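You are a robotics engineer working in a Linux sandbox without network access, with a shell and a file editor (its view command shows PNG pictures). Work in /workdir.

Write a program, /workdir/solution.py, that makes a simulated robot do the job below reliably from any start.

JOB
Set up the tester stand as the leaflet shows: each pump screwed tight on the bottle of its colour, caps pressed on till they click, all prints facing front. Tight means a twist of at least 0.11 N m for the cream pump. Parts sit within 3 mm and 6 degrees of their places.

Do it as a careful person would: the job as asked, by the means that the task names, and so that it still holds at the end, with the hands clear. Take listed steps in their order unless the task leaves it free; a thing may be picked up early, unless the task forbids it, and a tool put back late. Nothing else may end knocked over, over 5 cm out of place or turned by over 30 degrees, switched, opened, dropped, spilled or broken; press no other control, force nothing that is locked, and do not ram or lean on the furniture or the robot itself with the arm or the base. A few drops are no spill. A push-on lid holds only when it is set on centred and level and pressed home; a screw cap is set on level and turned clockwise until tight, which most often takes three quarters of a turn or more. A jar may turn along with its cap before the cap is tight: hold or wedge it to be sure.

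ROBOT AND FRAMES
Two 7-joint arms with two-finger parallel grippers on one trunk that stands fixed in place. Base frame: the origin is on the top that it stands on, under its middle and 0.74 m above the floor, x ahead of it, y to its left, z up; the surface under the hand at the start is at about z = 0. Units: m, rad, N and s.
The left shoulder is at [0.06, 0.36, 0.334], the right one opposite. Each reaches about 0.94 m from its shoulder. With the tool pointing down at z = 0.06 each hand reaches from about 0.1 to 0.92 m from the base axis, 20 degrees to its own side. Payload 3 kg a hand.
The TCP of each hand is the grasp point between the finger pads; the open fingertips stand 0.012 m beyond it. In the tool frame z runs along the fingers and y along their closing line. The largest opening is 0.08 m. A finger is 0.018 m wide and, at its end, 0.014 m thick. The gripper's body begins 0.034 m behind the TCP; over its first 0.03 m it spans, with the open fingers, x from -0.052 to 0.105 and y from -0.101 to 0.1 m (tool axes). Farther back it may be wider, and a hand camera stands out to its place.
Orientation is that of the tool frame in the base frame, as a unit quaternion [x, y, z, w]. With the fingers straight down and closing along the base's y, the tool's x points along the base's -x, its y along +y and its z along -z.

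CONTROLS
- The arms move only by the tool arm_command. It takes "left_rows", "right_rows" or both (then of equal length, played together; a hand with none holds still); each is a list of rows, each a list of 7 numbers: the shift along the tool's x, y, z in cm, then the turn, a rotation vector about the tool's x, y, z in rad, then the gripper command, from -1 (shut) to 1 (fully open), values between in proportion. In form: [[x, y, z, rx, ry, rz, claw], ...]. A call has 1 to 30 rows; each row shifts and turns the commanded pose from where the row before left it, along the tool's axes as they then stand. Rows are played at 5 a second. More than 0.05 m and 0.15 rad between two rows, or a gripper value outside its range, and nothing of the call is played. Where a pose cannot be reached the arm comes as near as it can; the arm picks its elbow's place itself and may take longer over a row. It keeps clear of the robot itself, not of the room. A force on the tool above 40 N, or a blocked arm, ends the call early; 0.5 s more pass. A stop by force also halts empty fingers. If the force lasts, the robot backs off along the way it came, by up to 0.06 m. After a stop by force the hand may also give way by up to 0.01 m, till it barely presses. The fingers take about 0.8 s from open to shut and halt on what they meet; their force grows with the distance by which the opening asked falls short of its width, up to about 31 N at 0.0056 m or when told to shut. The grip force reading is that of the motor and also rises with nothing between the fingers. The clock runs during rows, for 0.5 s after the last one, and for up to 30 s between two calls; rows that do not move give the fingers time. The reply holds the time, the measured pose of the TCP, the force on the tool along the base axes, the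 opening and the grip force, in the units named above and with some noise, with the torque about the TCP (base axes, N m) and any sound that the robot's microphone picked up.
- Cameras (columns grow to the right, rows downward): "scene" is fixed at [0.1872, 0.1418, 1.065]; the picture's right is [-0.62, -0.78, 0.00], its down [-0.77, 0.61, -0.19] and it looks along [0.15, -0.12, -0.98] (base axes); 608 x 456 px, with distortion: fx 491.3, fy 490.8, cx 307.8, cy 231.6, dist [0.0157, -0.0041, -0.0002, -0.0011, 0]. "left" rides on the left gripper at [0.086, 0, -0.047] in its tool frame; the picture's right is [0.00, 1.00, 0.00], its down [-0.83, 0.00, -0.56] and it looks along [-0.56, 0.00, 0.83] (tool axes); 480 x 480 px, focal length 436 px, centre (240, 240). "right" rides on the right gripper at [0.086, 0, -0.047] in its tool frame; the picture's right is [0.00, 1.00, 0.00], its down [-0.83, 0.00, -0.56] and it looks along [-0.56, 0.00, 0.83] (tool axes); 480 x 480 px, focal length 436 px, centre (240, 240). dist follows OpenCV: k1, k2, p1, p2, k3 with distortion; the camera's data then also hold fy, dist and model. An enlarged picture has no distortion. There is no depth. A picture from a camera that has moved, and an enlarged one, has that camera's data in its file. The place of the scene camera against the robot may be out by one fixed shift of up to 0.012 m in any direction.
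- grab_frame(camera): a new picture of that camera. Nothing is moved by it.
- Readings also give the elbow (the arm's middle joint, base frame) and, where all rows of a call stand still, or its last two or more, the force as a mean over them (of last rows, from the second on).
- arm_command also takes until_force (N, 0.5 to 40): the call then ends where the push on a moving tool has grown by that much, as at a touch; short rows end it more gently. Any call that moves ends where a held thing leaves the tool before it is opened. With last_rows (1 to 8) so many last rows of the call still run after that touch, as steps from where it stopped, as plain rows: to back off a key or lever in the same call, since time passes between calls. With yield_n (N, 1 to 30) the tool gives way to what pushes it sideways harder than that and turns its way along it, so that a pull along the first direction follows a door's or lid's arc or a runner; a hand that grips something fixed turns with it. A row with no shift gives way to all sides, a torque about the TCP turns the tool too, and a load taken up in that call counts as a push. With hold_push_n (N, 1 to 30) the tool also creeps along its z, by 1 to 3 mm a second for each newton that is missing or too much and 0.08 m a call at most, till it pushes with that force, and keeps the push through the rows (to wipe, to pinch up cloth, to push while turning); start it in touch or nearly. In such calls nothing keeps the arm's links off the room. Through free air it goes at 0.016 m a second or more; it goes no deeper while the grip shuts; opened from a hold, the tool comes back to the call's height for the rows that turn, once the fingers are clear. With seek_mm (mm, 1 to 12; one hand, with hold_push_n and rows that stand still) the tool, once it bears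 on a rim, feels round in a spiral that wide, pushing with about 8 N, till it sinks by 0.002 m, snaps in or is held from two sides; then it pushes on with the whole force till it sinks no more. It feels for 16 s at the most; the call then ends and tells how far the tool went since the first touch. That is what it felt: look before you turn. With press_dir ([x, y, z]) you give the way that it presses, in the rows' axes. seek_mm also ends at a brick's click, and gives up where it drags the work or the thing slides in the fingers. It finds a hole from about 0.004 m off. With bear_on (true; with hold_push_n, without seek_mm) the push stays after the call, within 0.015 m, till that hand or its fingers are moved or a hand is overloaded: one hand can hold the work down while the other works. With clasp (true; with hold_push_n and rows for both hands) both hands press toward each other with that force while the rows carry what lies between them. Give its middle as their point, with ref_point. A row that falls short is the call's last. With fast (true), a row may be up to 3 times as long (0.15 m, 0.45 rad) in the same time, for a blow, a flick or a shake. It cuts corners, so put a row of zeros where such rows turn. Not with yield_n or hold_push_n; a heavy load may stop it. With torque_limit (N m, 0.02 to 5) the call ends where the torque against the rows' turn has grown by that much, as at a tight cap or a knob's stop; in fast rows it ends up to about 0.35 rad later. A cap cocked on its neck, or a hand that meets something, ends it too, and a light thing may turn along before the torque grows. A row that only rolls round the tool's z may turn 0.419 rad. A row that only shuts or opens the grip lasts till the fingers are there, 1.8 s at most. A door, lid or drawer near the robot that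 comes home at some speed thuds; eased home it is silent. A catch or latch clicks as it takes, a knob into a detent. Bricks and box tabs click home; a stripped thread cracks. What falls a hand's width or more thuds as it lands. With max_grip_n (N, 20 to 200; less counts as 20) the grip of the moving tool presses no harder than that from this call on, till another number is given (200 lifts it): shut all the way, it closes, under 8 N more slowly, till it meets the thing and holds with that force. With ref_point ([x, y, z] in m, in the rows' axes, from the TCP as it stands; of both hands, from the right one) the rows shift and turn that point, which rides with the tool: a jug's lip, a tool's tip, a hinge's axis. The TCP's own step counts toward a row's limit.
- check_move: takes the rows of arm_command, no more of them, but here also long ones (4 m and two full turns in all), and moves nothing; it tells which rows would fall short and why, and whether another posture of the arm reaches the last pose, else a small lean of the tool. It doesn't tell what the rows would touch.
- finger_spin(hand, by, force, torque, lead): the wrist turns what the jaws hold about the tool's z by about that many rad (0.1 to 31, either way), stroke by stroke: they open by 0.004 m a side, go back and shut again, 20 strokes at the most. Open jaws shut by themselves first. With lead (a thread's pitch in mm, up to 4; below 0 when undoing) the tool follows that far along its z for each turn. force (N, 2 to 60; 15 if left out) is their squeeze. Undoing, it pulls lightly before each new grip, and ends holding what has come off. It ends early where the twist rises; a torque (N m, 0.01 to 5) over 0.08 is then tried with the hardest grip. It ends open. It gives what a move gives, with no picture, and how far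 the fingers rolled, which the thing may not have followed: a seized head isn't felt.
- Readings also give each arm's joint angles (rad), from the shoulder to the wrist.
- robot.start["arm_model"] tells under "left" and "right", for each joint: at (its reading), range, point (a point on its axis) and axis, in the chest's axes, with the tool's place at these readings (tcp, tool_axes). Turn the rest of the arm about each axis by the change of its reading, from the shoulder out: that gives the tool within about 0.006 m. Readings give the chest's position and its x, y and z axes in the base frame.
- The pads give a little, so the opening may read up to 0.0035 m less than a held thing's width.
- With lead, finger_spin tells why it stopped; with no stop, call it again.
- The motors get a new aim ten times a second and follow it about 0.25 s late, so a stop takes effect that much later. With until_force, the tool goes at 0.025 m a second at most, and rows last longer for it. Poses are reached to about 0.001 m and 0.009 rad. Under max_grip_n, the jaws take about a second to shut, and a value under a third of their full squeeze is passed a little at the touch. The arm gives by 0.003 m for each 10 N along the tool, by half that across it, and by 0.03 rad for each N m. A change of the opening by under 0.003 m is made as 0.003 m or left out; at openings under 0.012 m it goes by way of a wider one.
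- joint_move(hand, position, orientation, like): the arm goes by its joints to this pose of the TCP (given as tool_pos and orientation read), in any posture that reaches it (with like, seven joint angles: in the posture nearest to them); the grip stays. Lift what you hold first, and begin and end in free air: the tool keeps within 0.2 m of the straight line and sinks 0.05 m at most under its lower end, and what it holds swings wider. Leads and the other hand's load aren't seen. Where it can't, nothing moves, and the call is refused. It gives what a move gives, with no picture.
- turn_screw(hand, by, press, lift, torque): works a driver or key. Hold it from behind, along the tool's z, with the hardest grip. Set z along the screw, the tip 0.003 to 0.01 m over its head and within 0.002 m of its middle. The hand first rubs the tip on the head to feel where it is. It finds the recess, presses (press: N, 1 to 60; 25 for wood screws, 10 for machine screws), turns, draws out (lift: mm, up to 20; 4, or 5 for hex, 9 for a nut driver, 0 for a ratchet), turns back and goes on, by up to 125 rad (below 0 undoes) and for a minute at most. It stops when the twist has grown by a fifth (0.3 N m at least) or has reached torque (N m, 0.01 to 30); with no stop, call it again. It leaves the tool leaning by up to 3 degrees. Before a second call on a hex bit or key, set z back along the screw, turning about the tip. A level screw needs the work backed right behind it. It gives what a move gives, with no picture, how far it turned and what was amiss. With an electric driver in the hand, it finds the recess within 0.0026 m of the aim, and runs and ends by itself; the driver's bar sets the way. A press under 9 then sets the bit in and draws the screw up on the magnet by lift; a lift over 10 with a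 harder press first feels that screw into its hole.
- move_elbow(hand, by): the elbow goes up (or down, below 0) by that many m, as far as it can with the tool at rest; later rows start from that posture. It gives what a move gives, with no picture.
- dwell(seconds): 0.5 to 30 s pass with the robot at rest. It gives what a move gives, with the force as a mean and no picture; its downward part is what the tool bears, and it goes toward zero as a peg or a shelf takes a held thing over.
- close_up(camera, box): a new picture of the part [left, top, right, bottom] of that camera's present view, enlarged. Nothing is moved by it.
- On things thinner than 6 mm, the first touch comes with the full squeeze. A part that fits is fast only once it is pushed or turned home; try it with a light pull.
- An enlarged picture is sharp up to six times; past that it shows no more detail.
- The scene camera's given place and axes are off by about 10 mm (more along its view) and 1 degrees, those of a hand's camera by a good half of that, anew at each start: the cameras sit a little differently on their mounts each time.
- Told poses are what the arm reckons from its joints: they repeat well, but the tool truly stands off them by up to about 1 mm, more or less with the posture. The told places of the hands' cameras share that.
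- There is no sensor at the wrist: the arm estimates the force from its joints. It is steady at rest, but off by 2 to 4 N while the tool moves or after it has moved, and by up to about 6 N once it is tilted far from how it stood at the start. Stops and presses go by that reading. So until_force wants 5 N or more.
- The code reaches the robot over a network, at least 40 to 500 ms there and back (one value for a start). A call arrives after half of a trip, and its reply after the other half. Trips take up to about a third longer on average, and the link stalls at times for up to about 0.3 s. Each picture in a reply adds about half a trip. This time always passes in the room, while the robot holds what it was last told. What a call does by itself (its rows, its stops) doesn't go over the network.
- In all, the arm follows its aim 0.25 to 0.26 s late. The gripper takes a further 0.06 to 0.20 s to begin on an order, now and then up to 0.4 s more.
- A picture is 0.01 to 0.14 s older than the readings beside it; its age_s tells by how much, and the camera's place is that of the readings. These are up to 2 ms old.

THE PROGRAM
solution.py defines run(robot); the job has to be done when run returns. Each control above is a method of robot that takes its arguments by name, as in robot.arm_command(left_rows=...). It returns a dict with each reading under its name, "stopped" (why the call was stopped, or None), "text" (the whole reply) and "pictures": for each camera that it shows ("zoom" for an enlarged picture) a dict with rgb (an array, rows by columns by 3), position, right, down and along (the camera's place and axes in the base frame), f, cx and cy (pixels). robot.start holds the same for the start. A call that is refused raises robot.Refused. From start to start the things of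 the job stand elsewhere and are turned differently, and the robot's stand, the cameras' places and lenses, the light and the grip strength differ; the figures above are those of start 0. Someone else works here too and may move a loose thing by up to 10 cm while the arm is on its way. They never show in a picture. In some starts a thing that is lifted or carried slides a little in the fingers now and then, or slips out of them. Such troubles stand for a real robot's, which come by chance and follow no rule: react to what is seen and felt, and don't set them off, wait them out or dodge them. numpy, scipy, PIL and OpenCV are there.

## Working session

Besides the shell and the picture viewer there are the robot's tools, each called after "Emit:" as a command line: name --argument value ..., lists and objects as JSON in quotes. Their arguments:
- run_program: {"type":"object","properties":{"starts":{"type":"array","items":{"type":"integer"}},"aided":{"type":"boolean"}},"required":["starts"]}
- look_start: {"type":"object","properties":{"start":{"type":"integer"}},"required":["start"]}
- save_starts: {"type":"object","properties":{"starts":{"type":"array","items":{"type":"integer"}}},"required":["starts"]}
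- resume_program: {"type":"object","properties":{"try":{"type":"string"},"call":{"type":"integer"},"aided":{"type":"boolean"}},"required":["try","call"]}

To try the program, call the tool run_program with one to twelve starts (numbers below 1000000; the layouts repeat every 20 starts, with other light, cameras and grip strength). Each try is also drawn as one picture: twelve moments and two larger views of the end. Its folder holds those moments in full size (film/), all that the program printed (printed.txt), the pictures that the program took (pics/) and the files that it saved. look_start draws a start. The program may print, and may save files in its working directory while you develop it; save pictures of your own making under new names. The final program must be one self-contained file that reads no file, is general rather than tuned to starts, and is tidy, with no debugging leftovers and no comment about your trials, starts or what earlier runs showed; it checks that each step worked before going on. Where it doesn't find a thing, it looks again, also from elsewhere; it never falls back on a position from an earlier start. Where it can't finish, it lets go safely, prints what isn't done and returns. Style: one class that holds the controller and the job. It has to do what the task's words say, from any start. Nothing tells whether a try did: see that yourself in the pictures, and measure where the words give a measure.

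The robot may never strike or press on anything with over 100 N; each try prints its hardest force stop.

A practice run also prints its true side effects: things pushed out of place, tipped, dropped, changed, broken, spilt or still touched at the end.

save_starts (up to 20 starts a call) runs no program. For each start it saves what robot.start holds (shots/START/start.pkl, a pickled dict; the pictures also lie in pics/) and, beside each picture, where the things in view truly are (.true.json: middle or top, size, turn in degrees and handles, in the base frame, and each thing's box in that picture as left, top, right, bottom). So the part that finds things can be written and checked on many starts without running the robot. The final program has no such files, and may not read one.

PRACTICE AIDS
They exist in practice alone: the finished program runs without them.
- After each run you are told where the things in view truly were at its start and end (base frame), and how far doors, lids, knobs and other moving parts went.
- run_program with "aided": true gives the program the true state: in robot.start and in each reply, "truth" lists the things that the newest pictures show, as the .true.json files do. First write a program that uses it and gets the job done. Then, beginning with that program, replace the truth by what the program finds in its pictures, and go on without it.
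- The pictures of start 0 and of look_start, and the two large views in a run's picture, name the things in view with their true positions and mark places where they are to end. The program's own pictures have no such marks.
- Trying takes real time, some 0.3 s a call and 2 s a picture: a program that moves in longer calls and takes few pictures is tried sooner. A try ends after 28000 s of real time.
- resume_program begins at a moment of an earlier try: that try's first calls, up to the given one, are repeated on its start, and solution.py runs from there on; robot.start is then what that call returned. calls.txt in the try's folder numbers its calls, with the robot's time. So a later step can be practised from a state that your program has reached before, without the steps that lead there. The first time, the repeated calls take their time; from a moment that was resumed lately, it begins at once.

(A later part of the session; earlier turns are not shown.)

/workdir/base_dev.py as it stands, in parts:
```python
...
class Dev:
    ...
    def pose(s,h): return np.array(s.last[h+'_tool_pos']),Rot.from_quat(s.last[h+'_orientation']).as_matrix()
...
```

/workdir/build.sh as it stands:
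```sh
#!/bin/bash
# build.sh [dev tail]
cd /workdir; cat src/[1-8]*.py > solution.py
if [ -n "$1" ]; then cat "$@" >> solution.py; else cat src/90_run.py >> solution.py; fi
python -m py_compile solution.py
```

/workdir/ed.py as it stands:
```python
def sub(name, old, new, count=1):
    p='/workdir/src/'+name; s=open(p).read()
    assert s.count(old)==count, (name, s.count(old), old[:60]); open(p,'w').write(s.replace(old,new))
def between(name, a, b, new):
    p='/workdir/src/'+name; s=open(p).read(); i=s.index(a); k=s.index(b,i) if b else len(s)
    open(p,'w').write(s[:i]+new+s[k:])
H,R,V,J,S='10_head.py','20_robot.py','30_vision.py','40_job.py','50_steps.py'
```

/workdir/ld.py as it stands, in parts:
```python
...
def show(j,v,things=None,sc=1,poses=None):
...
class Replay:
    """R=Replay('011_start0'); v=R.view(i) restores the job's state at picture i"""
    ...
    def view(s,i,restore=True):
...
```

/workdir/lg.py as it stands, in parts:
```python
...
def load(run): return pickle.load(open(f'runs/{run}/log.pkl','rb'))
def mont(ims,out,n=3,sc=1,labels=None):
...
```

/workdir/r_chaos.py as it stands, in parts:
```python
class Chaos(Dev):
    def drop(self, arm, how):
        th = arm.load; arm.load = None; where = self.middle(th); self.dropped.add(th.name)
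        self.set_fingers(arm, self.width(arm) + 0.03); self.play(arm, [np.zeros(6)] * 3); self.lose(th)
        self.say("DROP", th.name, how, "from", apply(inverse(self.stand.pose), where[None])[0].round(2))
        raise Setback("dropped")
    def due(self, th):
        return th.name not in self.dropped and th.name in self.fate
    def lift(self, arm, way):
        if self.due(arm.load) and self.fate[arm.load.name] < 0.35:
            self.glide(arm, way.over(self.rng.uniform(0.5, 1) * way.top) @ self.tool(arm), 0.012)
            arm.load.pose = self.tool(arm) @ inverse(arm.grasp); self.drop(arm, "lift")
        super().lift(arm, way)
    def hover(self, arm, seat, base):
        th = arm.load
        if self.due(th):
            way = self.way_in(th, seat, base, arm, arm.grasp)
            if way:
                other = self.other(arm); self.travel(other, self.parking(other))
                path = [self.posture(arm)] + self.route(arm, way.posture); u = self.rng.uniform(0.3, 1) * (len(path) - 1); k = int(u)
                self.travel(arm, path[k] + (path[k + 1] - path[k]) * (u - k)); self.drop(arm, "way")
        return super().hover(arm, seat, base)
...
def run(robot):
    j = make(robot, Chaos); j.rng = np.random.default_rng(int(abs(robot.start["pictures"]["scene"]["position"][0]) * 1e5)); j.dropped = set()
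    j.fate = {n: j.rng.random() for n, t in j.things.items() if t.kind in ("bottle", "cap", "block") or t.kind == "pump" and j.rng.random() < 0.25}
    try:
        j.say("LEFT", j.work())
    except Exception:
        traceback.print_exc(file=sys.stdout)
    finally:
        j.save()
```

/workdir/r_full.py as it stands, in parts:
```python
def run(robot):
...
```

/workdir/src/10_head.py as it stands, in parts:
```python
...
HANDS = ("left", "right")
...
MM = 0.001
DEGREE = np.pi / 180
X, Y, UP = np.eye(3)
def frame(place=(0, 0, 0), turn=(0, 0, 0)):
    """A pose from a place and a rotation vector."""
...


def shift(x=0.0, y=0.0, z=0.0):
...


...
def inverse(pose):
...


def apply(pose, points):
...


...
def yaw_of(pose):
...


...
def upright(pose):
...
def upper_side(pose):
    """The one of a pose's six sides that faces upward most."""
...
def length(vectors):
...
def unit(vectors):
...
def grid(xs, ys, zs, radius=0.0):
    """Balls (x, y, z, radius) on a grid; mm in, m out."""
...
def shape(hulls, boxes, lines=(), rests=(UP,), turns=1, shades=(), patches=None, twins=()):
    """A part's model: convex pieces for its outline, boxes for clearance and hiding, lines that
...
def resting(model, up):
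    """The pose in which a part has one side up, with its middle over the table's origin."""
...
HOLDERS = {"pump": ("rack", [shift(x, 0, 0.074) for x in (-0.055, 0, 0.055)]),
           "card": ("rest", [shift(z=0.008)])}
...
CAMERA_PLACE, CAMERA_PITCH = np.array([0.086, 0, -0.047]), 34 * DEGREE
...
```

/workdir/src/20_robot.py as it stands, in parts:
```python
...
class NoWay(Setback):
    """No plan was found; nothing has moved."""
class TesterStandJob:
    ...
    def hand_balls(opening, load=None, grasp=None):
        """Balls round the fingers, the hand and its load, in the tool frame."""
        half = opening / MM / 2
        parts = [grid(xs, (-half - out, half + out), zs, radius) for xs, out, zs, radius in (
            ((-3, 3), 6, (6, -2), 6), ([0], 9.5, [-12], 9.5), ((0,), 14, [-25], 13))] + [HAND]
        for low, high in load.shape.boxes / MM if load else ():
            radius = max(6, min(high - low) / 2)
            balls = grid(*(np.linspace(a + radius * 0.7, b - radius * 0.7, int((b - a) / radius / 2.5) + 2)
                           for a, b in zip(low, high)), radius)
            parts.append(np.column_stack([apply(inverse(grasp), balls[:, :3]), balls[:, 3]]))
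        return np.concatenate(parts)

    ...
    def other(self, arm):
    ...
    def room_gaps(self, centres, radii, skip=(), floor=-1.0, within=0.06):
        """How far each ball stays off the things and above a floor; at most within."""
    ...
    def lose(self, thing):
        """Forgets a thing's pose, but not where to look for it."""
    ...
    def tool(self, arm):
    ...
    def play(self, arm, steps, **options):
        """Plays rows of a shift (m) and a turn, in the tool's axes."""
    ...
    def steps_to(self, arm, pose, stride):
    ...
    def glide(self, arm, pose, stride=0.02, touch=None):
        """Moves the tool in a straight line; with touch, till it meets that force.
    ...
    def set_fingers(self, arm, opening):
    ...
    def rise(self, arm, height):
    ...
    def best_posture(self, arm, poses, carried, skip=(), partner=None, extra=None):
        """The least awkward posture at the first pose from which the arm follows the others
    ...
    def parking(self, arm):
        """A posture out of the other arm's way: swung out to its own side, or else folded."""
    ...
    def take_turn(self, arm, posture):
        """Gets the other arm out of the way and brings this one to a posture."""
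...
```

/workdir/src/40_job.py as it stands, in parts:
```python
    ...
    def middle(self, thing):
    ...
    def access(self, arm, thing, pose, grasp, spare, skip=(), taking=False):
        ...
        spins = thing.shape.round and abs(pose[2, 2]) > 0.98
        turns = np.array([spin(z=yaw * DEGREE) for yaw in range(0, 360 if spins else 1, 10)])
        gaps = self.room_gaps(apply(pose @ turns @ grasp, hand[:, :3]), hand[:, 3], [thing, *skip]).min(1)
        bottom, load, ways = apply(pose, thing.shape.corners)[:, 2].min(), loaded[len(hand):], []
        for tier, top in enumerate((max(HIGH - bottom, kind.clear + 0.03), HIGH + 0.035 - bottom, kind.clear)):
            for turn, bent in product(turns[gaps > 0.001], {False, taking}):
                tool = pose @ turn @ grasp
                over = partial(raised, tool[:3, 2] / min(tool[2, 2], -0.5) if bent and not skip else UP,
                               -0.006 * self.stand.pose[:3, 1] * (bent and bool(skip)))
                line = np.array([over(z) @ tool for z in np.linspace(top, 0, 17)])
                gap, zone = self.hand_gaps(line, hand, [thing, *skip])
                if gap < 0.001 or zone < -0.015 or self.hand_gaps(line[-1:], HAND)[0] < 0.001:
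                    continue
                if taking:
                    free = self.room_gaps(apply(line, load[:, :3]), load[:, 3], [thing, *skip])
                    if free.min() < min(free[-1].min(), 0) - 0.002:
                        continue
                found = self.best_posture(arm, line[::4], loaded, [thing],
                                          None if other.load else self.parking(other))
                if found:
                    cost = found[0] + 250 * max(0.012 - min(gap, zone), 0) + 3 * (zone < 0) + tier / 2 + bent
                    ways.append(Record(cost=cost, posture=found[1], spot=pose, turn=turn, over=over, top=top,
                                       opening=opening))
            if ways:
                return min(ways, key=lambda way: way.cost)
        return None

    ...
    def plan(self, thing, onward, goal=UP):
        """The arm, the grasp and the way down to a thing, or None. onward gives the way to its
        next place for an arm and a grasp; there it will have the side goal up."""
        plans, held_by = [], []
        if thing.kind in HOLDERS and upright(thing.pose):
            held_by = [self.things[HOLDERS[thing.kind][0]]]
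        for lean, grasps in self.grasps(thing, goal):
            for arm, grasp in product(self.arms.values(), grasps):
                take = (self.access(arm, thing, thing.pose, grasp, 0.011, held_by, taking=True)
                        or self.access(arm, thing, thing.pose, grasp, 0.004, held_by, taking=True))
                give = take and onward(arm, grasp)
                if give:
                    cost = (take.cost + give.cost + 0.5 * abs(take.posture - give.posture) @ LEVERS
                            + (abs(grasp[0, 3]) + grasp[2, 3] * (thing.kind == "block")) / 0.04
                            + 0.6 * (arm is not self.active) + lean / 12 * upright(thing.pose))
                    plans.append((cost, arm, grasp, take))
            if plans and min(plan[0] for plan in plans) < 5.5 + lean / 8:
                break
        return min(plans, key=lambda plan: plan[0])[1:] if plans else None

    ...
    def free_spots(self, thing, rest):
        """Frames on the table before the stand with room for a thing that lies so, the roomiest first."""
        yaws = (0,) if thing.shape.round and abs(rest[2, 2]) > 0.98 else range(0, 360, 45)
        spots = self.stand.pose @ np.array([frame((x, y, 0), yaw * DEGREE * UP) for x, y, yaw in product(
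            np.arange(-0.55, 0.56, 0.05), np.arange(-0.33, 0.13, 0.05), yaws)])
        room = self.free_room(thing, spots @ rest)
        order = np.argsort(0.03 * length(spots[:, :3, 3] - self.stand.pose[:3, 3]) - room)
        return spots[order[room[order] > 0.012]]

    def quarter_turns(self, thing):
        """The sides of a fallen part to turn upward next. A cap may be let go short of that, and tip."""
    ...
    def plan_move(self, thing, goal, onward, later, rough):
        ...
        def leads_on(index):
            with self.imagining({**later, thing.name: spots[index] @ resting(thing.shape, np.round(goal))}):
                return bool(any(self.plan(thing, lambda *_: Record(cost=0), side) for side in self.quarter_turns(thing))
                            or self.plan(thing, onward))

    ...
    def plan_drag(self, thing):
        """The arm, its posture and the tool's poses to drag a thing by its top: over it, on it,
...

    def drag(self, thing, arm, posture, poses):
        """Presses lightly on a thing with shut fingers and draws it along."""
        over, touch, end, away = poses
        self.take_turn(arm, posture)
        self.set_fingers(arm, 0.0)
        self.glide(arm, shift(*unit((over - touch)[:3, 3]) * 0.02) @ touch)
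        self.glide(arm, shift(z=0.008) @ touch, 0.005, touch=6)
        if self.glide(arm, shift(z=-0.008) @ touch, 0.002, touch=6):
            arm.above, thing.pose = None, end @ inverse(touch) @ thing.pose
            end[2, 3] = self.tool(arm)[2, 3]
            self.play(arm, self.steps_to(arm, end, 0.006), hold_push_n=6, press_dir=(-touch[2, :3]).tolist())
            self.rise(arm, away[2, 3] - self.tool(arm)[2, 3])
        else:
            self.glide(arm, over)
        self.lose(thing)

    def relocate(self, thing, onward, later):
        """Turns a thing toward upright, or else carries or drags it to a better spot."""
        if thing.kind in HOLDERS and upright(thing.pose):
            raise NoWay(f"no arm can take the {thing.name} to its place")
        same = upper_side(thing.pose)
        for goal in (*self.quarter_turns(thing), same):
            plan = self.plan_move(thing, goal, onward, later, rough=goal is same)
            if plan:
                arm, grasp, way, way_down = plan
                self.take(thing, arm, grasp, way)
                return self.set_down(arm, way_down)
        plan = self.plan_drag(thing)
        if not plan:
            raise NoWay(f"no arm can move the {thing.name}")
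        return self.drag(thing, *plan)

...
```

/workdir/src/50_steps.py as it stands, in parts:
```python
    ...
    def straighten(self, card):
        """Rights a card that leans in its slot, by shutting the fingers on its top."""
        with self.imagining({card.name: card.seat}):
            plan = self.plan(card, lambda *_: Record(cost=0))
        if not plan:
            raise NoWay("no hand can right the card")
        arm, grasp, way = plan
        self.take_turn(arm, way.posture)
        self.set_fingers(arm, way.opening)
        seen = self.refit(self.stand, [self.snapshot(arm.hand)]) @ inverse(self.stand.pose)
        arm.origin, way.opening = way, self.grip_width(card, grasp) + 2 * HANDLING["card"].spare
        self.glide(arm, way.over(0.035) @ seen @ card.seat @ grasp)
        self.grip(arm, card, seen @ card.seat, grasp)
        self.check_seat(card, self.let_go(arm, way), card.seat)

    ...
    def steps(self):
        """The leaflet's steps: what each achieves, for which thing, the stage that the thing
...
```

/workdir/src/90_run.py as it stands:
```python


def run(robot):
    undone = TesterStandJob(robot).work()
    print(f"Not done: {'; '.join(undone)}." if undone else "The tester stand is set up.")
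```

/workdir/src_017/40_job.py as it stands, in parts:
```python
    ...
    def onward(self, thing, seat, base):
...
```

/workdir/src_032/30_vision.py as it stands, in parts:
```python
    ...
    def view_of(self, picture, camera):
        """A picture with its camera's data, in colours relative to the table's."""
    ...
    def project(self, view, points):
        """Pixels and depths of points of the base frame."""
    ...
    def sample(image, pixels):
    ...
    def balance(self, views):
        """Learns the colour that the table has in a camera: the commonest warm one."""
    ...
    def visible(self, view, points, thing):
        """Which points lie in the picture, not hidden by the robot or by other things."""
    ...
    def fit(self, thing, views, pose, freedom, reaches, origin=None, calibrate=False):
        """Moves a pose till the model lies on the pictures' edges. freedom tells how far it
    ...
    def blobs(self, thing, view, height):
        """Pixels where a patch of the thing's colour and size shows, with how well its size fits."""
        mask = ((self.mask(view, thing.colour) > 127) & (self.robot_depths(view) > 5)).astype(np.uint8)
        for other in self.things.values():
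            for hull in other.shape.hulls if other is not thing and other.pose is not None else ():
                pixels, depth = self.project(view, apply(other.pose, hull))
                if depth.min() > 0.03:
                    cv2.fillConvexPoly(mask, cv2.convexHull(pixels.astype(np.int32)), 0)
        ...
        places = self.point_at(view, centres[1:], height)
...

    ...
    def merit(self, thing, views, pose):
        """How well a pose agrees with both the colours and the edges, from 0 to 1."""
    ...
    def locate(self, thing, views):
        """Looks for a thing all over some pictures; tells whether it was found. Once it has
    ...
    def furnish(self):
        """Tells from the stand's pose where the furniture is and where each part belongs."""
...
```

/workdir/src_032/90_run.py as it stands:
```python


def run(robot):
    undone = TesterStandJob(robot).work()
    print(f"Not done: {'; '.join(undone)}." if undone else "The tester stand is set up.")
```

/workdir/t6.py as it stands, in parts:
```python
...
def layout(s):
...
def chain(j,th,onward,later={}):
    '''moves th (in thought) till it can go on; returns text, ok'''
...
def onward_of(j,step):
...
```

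```bash
cd /workdir && python - <<'EOF'
from ed import *
sub(R,'''            parts.append(np.column_stack([apply(inverse(grasp), balls[:, :3]), balls[:, 3]]))''','''            balls[:, :2] *= 0.6 if load.shape.round else 1
            parts.append(np.column_stack([apply(inverse(grasp), balls[:, :3]), balls[:, 3]]))''')
sub(V,'''            for hull in other.shape.hulls if other is not thing and other.pose is not None else ():
''','''            known = other.pose is not None and other is not thing and other is not self.stand
            for hull in other.shape.hulls if known else ():
''')
EOF
(OMP_NUM_THREADS=1 timeout 560 python t70.py 1 10 > o1.txt 2>&1 &); cat t50.py; sleep 200; cat o1.txt
```

```text
# stress test: a part lies somewhere after a fall; is there a plan?
from ld import *
import t6
def case(seed):
    r=np.random.default_rng(seed); s=seed%20; j=t6.layout(s); steps=[st for st in j.steps()[2:] if st.action.func==j.install]
    k=r.integers(len(steps)-1); th=steps[k].thing
    for st in steps[:k]: st.thing.pose=st.thing.seat
    origin=(th.pose if th.pose is not None else th.seat)[:3,3]*[1,1,0]; seat=th.seat[:3,3]*[1,1,0]
    for _ in range(500):
        u=r.random(); p=origin+r.normal(0,0.05,3) if u<0.5 else seat+r.normal(0,0.09,3) if u<0.75 else origin+(seat-origin)*r.random()+r.normal(0,0.05,3)
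        up=th.shape.rests[r.integers(len(th.shape.rests))]; up=up if th.kind=='pump' else up*r.choice([-1,1]) if not (th.kind=='bottle' and up[2]) else up
        pose=frame(p*[1,1,0],UP*r.uniform(0,6.28))@resting(th.shape,up); C=apply(pose,th.shape.corners); C=np.vstack([C,(C[:,None]+C[None]).reshape(-1,3)/2])
        if j.room_gaps(C,0.0,[th]).min()>0.002 and min(length(C[:,:2]-b[:2]).min()-rr for b,rr in ((np.zeros(3),0.06),*((a.base,0.085) for a in j.arms.values())))>0: break
    th.pose=pose; th.votes[0]=5
    return j,th,steps[k],up
if __name__=='__main__':
    for seed in range(int(sys.argv[1]),int(sys.argv[2]),int(sys.argv[3])):
        j,th,st,up=case(seed); t=time.time(); p0=th.pose; gap=j.room_gaps(apply(p0,th.shape.corners),0.0,[th]).min()
        o,p=t6.chain(j,th,t6.onward_of(j,st))
        print(seed,'OK  ' if p else 'FAIL',th.name,up.round(1),p0[:2,3].round(2),'st',apply(inverse(j.stand.pose),p0[None,:3,3])[0,:2].round(2),f'gap {gap/MM:.0f}',o,p and f'{p[2].cost:.0f}',f'{time.time()-t:.0f}s',flush=True)
1 r25c5,r15c2,r20c2,r0c0 | r25c5,r15c1,r15c3,r0c0 | r35c6,r15c1,r20c3,r0c0 | r25c6,r15c1,r20c3,r0c0 | r25c5,r15c1,r20c2,r0c0
10 FAIL,r0c0,r15c2,l0c1 | l25c5,r0c0,r15c2,l0c1 | FAIL,r0c0,r15c2,l0c1 | l20c5,r0c0,r15c1,l0c1 | r20c5,r0c0,r15c1,l0c1
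```

```bash
cd /workdir && cat > t71.py <<'EOF'
from t6 import *
for s in (1,10,14,16,18,5):
    j=layout(s); print(s,[apply(inverse(j.stand.pose),t.pose[None,:3,3])[0,:2].round(4) for t in j.things.values() if t.kind=='pump' and t.pose is not None], j.leaf)
EOF
OMP_NUM_THREADS=1 timeout 560 python t71.py; grep -h -A3 "set_fingers<grip" runs/024_start1010/moves.txt runs/021_start1010/moves.txt | grep "w 0.02[67]" | head -3 | cut -c1-150; grep -h "green pump" runs/024_start1010/notes.txt | cut -c1-170| head -5; grep -h -i "shelf" runs/02[23]*/printed.txt | head
```

```text
1 [array([0.279, 0.192]), array([0.175, 0.156]), array([0.227, 0.174])] [0.    0.324 0.273]
10 [array([0.286, 0.193]), array([0.196, 0.13 ]), array([0.241, 0.162])] [-0.002  0.321  0.273]
14 [array([0.315, 0.131]), array([0.221, 0.188]), array([0.268, 0.16 ])] [0.    0.324 0.273]
16 [array([0.279, 0.121]), array([0.185, 0.178]), array([0.232, 0.149])] [-0.038  0.323  0.273]
18 [array([0.315, 0.17 ]), array([0.213, 0.131]), array([0.264, 0.15 ])] [0.    0.324 0.273]
5 [array([0.377, 0.019]), array([0.27 , 0.046]), array([0.324, 0.033])] [0.013 0.323 0.273]
199 412s p54 l arm_c set_fingers<grip<take<take<fetch<install<atte [0.5466, -0.1903, 0.0913] F [-1.2, 2.2, 0.2] w 0.027  
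200 413s p54 l arm_c glide<lift<take<take<fetch<install<attempt<at [0.5418, -0.1903, 0.1218] F [0.5, 1.6, -3.2] w 0.027  
201 416s p54 l arm_c glide<lift<take<take<fetch<install<attempt<at [0.5415, -0.1903, 0.2467] F [-1.8, 0.8, -2.0] w 0.027  
[177 351s p48]    take green pump left up [0. 0. 1.] grasp [ 6.  0. 17.] [-0.71  0.   -0.71] cost 4.0 top 0.156 votes [0.]
[184 376s p50] SETBACK the fingers met something on their way to the green pump
[190 387s p52]    locate green pump ('up [0. 0. 1.] merit 0.90', 'err [-1.  -0.7  0. ] tilt 0.0/0')
[190 387s p52]    take green pump left up [ 0. -0.  1.] grasp [-5.  0. 17.] [ 0.57  0.   -0.82] cost 3.4 top 0.156 votes [0.]
[205 426s p55]    load 54 green pump  [ 0.2 -0.1 -0.2] [-0.  0.  0.] err [ 1.1 -2.   1.1] tilt 0.2/1 base [ 1.  -0.4]
```

```bash
cd /workdir && cat > t71.py <<'EOF'
from ld import *
R=Replay('032_start2060'); j=R.j; best=None
for i,e in enumerate(R.log):
    if e['state']['things']['pink pump'][1]>0 and e['cam']!='scene':
        v=R.view(i); rack=j.things['rack']; P=apply(rack.pose,grid((-70,0,70),(-15,15),[74])[:,:3])
        sc=j.visible(v,P,rack).mean()/j.project(v,P)[1].mean()
        if best is None or sc>best[0]: best=(sc,i)
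v=R.view(best[1]); P=apply(j.things['rack'].pose,grid(np.arange(-90,90,.2),np.arange(-25,25,.2),[74])[:,:3])
im=j.sample(v.raw,j.project(v,P)[0].reshape(900,250,2)).transpose(1,0,2); cv2.imwrite('pics/a.png',im[...,::-1]); print(best)
EOF
OMP_NUM_THREADS=1 timeout 560 python t71.py
```

```text
(np.float64(5.802766904434653), 58)[ WARN:0@0.888] global loadsave.cpp:1063 imwrite_ Unsupported depth image for selected encoder is fallbacked to CV_8U.
```

View /workdir/pics/a.png

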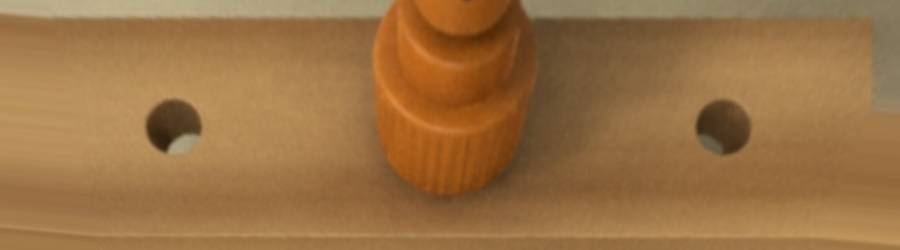

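```bash
cd /workdir && python - <<'EOF'
from ed import *
sub(J,"-0.006 * self.stand.pose[:3, 1]","-0.005 * self.stand.pose[:3, 1]")
sub(J,'''                if taking:
                    free = self.room_gaps(apply(line, load[:, :3]), load[:, 3], [thing, *skip])
                    if free.min() < min(free[-1].min(), 0) - 0.002:
                        continue
                found = self.best_posture(arm, line[::4], loaded, [thing],
                                          None if other.load else self.parking(other))
                if found:
                    cost = found[0] + 250 * max(0.012 - min(gap, zone), 0) + 3 * (zone < 0) + tier / 2 + bent
''','''                free = self.room_gaps(apply(line, load[:, :3]), load[:, 3], [thing, *skip], within=0.0)
                scrape = (free[-1].min() - free.min()) * taking
                found = scrape < 0.005 and self.best_posture(arm, line[::4], loaded, [thing],
                                                             None if other.load else self.parking(other))
                if found:
                    cost = (found[0] + 250 * max(0.012 - min(gap, zone), 0) + 3 * (zone < 0) + 1000 * scrape
                            + tier / 2 + bent)
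''')
between(J,'    def drag(self','    def relocate','''    def drag(self, thing, arm, posture, poses):
        """Presses lightly on a thing with shut fingers and draws it along."""
        over, touch, end, away = poses
        self.take_turn(arm, posture)
        self.set_fingers(arm, 0.0)
        self.lose(thing)
        self.glide(arm, shift(*unit((over - touch)[:3, 3]) * 0.012) @ touch, 0.005, touch=6)
        if self.glide(arm, shift(z=-0.006) @ touch, 0.0005, touch=6):
            arm.above, thing.last_seen = None, thing.last_seen + (end - touch)[:3, 3] / 2
            end[2, 3] = self.tool(arm)[2, 3]
            press = [np.append(-0.0005 * touch[2, :3], np.zeros(3))] * 5
            try:
                self.play(arm, press + self.steps_to(arm, end, 0.005), until_force=25)
            finally:
                self.rise(arm, away[2, 3] - self.tool(arm)[2, 3])
        else:
            self.glide(arm, over)

''')
sub(J,'''        if thing.kind in HOLDERS and upright(thing.pose):
            raise NoWay(f"no arm can take the {thing.name} to its place")
        same = upper_side(thing.pose)
        for goal in (*self.quarter_turns(thing), same):
''','''        loose, same = thing.kind not in HOLDERS or not upright(thing.pose), upper_side(thing.pose)
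        for goal in (*self.quarter_turns(thing), same) if loose else ():
''')
sub(J,'''        plan = self.plan_drag(thing)
        if not plan:
''','''        plan = loose and self.plan_drag(thing)
        if not plan:
            self.lose(thing)
''')
sub(J,'''        order = np.argsort(0.03 * length(spots[:, :3, 3] - self.stand.pose[:3, 3]) - room)
''','''        detour = sum(length(spots[:, :3, 3] - other.pose[:3, 3]) for other in (thing, self.stand))
        order = np.argsort(0.04 * detour - room + 0.01 * self.random.random(len(room)))
''')
EOF
cat > t75.py <<'EOF'
# stress test: a part lies on the stand; is there a plan?
from ld import *
import t6
def drop_on(j,th,pose):
    low,high=th.shape.boxes[0]; P=np.array(list(product(*[np.linspace(a,b,int((b-a)/.002)+1) for a,b in zip(low,high)]))); P=P[((P<low+1e-6)|(P>high-1e-6)).any(1)]
    if th.shape.round: P=P[length(P[:,:2])<high[0]+.0008]
    for z in np.arange(.07,-.0005,-.001):
        if j.room_gaps(apply(shift(z=z)@pose,P),0.0,[th],floor=-.0005).min()<=0: return shift(z=z+.001)@pose
    return pose
def case(seed,kind):
    r=np.random.default_rng(seed); j=t6.layout(seed%20); steps=[st for st in j.steps()[2:] if st.action.func==j.install]
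    k=r.choice([i for i,st in enumerate(steps) if st.thing.kind==kind]); th=steps[k].thing
    for st in steps[:k]: st.thing.pose=st.thing.seat
    while 1:
        up=th.shape.rests[r.integers(min(2,len(th.shape.rests)))+(kind=='bottle')]
        yaw=r.normal(0,.25) if r.random()<.6 and kind=='block' else r.uniform(0,6.28)
        pose=drop_on(j,th,j.stand.pose@frame((r.uniform(-.16,.16),r.uniform(-.1,.06 if kind!='block' else -.02),0),UP*yaw)@resting(th.shape,up*r.choice([-1,1])))
        if .005<apply(pose,th.shape.corners)[:,2].min()<(.04 if kind=='bottle' else .025): break
    th.pose=pose; th.votes[0]=5
    return j,th,steps[k],yaw
if __name__=='__main__':
    for seed in range(int(sys.argv[2]),int(sys.argv[3])):
        j,th,st,yaw=case(seed,sys.argv[1]); t=time.time(); p0=th.pose; m=apply(inverse(j.stand.pose),j.middle(th)[None])[0]
        o,p=t6.chain(j,th,t6.onward_of(j,st))
        print(seed,'OK  ' if p else 'drag' if j.plan_drag(th) else 'FAIL',th.name,p0[2,:3].round().astype(int),(m/MM).round().astype(int),f'yaw {yaw/DEGREE:.0f}',*o,f'{time.time()-t:.0f}s',flush=True)
EOF
(OMP_NUM_THREADS=1 timeout 560 python t70.py 10 1 > o1.txt 2>&1 &);  OMP_NUM_THREADS=1 timeout 570 python t75.py block 0 12; cat o1.txt
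```

```text
0 OK   block [0 0 1] [-149  -42   26] yaw -33 1s
1 OK   block [0 0 1] [144 -75  26] yaw 52 r[0.0.1.]c2+3 25sTraceback (most recent call last):
  File "/workdir/t75.py", line 24, in <module>
    o,p=t6.chain(j,th,t6.onward_of(j,st))
        ~~~~~~~~^^^^^^^^^^^^^^^^^^^^^^^^^
  File "/workdir/t6.py", line 33, in chain
    p=j.plan_move(th,goal,onward,later,goal is same)
  File "<string>", line 1738, in plan_move
  File "<string>", line 1506, in plan
  File "<string>", line 1732, in way_down
  File "<string>", line 1725, in leads_on
  File "<string>", line 1725, in <genexpr>
  File "<string>", line 1508, in plan
AttributeError: 'types.SimpleNamespace' object has no attribute 'posture'
```

```bash
cd /workdir && python - <<'EOF'
from ed import *
sub(J,"self.plan(thing, lambda *_: Record(cost=0), side)","self.plan(thing, None, side)")
sub(S,"self.plan(card, lambda *_: Record(cost=0))","self.plan(card, None)")
sub(J,"give = take and onward(arm, grasp)","give = take and (onward(arm, grasp) if onward else take)")
sub(J,'''onward gives the way to its
        next place for an arm and a grasp; there it will have the side goal up."""''','''onward gives the way to its
        next place, if any, for an arm and a grasp; there it will have the side goal up."""''')
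EOF
cat o1.txt; (OMP_NUM_THREADS=1 timeout 570 python t75.py block 14 28 > o2.txt 2>&1 &);  OMP_NUM_THREADS=1 timeout 570 python t75.py block 2 14; cat o2.txt o1.txt
```

```text
2 OK   block [ 0 -1  0] [-131  -52   23] yaw -6 l[-1.-0.-0.]c1+1 l[0.0.1.]c4+2 30s
3 OK   block [ 0 -1  0] [ 26 -92  23] yaw 6 r[-0.-1.-0.]c3+4 r[1.0.0.]c4+1 l[0.0.1.]c1+3 71s
4 OK   block [ 0  0 -1] [119 -56  26] yaw 63 r[-1.0.0.]c4+3 r[0.0.1.]c1+2 21s
5 OK   block [0 1 0] [ 57 -95  31] yaw -17 l[0.1.0.]c5+3 r[-1.0.0.]c4+1 r[0.0.1.]c1+2 54s
6 OK   block [0 0 1] [ 58 -90  34] yaw 119 2s
7 OK   block [0 0 1] [ 95 -63  34] yaw 19 r[0.0.1.]c1+1 17s
8 OK   block [ 0  0 -1] [-126  -62   26] yaw 13 r[1.-0.-0.]c2+3 r[0.0.1.]c2+4 21s
9 OK   block [0 1 0] [-151  -65   23] yaw 330 l[1.-0.-0.]c5+2 l[0.0.1.]c1+3 41s
10 OK   block [0 1 0] [-112  -59   31] yaw -11 r[0.1.0.]c3+3 r[-1.0.0.]c2+2 r[0.0.1.]c1+2 54s
11 OK   block [ 0  0 -1] [-151  -88   26] yaw 18 l[1.-0.-0.]c12+2 l[0.0.1.]c1+3 22s
12 OK   block [ 0  0 -1] [127 -31  26] yaw 41 r[-1.0.0.]c2+2 l[0.0.1.]c5+2 18s
13 OK   block [0 1 0] [-76 -94  23] yaw 292 l[0.1.0.]c4+3 r[1.-0.-0.]c3+1 r[0.0.1.]c1+2 25s
14 OK   block [0 1 0] [ 76 -68  31] yaw 5 r[1.-0.-0.]c4+1 l[0.0.1.]c1+3 39s
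15 OK   block [0 1 0] [-146  -54   23] yaw 124 l[-1.0.0.]c3+4 r[0.0.1.]c1+3 67s
16 OK   block [0 1 0] [-49 -50  31] yaw 15 r[-1.0.0.]c3+3 l[0.0.1.]c1+2 48s
17 OK   block [0 1 0] [-42 -83  31] yaw -8 l[0.1.0.]c2+3 l[-1.0.0.]c2+2 l[0.0.1.]c3+2 30s
18 OK   block [ 0 -1  0] [-134  -22   23] yaw 101 l[-1.-0.-0.]c3+2 r[0.0.1.]c1+2 11s
19 OK   block [ 0 -1  0] [-141  -75   23] yaw 99 r[-1.-0.-0.]c1+2 r[0.0.1.]c1+3 22s
20 OK   block [ 0 -1  0] [  7 -67  31] yaw 20 r[-0.-1.-0.]c3+3 l[1.0.0.]c4+1 l[0.0.1.]c3+3 52s
21 OK   block [0 0 1] [145 -73  26] yaw 17 r[0.0.1.]c4+2 54s
22 OK   block [ 0 -1  0] [ 49 -63  31] yaw -19 l[1.0.0.]c1+1 l[0.0.1.]c3+3 40s
10 l20c5,r0c0,r15c1,l0c1 | l20c5,r0c0,l15c1,l0c1 | l45c8,r0c0,l15c2,l0c1 | l45c7,r0c0,r15c2,l0c1 | l25c5,r0c0,l15c2,l0c1
1 r25c6,r15c1,r20c3,r0c0 | r25c6,r15c1,r20c3,r0c0 | r35c6,r15c1,r20c3,r0c0 | r25c5,r15c1,r15c3,r0c0 | r25c5,r15c1,r20c2,r0c0
```

```bash
cd /workdir && ls runs/031_start2069/pics/*.png | sed 's/.*\///; s/.png//' | sort -n | tr '\n' ' ' | cut -c1-300; cat runs/031_start2069/pics/998_left.json | head -c 700; cat > lp.py <<'EOF'
# rebuild a job from the pictures of a run of the final build
from ld import *
import t6,os
class Pics:
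    def __init__(s,run):
        s.files=sorted(glob.glob(f'runs/{run}/pics/*.png'),key=lambda f:int(os.path.basename(f).split('_')[0]))
        s.files=[f for f in s.files if 'scene' not in f and not os.path.basename(f).startswith('000')]
        s.j=j=t6.layout(int(run.split('start')[1])%20); vs=[s.view(i) for i in range(12)]
        for h in HANDS:
            views=[v for v in vs if v.camera==h]; j.balance(views); pose=j.stand.pose
            for reaches in ((0.04, 0.03, 0.02, 0.012, 0.008, 0.005, 0.003), (-0.004, -0.003, -0.002, -0.002, 0, 0, 0, 0)):
                pose=j.fit(j.stand,views,pose,(0.03,0.03,1e-6,1e-6,1e-6,0.1),reaches,calibrate=True); j.balance(views)
            j.stand.pose=pose; j.furnish()
    def number(s,i): return int(os.path.basename(s.files[i]).split('_')[0])
    def view(s,i):
        f=s.files[i]; d=json.load(open(f[:-3]+'json')); d['rgb']=cv2.imread(f)[...,::-1]; v=s.j.view_of(d,'left' if 'left' in f else 'right')
        cam=shift(*CAMERA_PLACE); cam[:3,:3]=np.array([[0,1,0],[-.829,0,-.559],[-.559,0,.829]]).T
        b=s.j.hand_balls(.04); v.balls=np.vstack([v.balls,np.column_stack([apply(v.told@inverse(cam),b[:,:3]),b[:,3]+.0025])]); return v
EOF
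cat > t71.py <<'EOF'
from lp import *
P=Pics('031_start2069'); j=P.j; B=j.things['block']
for t in j.things.values():
    if t.kind in('bottle','pump','cap'): t.pose=t.seat
j.lose(B); n=len(P.files); views=[P.view(i) for i in range(n-24,n)]
for vs in (views[:2],views[:3],views[3:10]):
    t=time.time(); ok=j.locate(B,vs); print(ok, ok and (j.middle(B),B.pose[2,:3],yaw_of(B.pose)/DEGREE,j.merit(B,vs,B.pose)),time.time()-t)
lg.mont([show(j,v,[B]) for v in views[:3]],'pics/a.png',3,.8,['','',''])
EOF
OMP_NUM_THREADS=1 timeout 560 python t71.py
```

```text
000_left 000_right 000_scene 001_scene 005_left 007_left 010_left 012_left 014_left 017_left 022_right 025_right 027_right 029_right 032_right 034_right 037_right 042_left 047_left 052_left 058_right 060_right 064_right 066_right 082_right 085_right 087_right 090_right 092_right 095_right 102_right 
{"position": [0.0783, -0.1351, 0.4389], "right": [-0.4996, 0.8662, 0.0022], "down": [0.8662, 0.4996, 0.005], "along": [0.0032, 0.0043, -1.0], "f": 435.9, "cx": 240.0, "cy": 240.0, "age_s": 0.04}True (array([ 0.3143, -0.1465,  0.0344]), array([-0.0174, -0.009 ,  0.9998]), np.float64(-47.42498535490032), np.float64(0.8346765929372251)) 0.5896890163421631
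True (array([ 0.3144, -0.1466,  0.0328]), array([ 0.0035, -0.0051,  1.    ]), np.float64(132.57294956688747), np.float64(0.8249354392220679)) 0.8472578525543213
True (array([ 0.3143, -0.1466,  0.0329]), array([ 0.0004, -0.0028,  1.    ]), np.float64(-47.360747960081106), np.float64(0.7065485007688956)) 4.53614068031311
```

```bash
cd /workdir && python - <<'EOF'
s=open('r_chaos.py').read()
s=s.replace("self.dropped.add(th.name)","self.fate[th.name].pop(0)")
s=s.replace("return th.name not in self.dropped and th.name in self.fate","return bool(self.fate.get(th.name))")
s=s.replace("self.fate[arm.load.name] < 0.35","self.fate[arm.load.name][0] < 0.3")
s=s.replace("u = self.rng.uniform(0.3, 1) *","u = self.fate[th.name][0] *")
s=s.replace('''j.fate = {n: j.rng.random() for n, t in j.things.items() if t.kind in ("bottle", "cap", "block") or t.kind == "pump" and j.rng.random() < 0.25}''',
'''j.fate = {n: [j.rng.random()] for n, t in j.things.items() if j.rng.random() < {"bottle": .45, "cap": .55}.get(t.kind, 0)} | {"block": list(j.rng.uniform(.5, 1, 2))}''')
open('r_chaos.py','w').write(s)
EOF
./build.sh dev.py r_chaos.py
```

```text
(no output)
```

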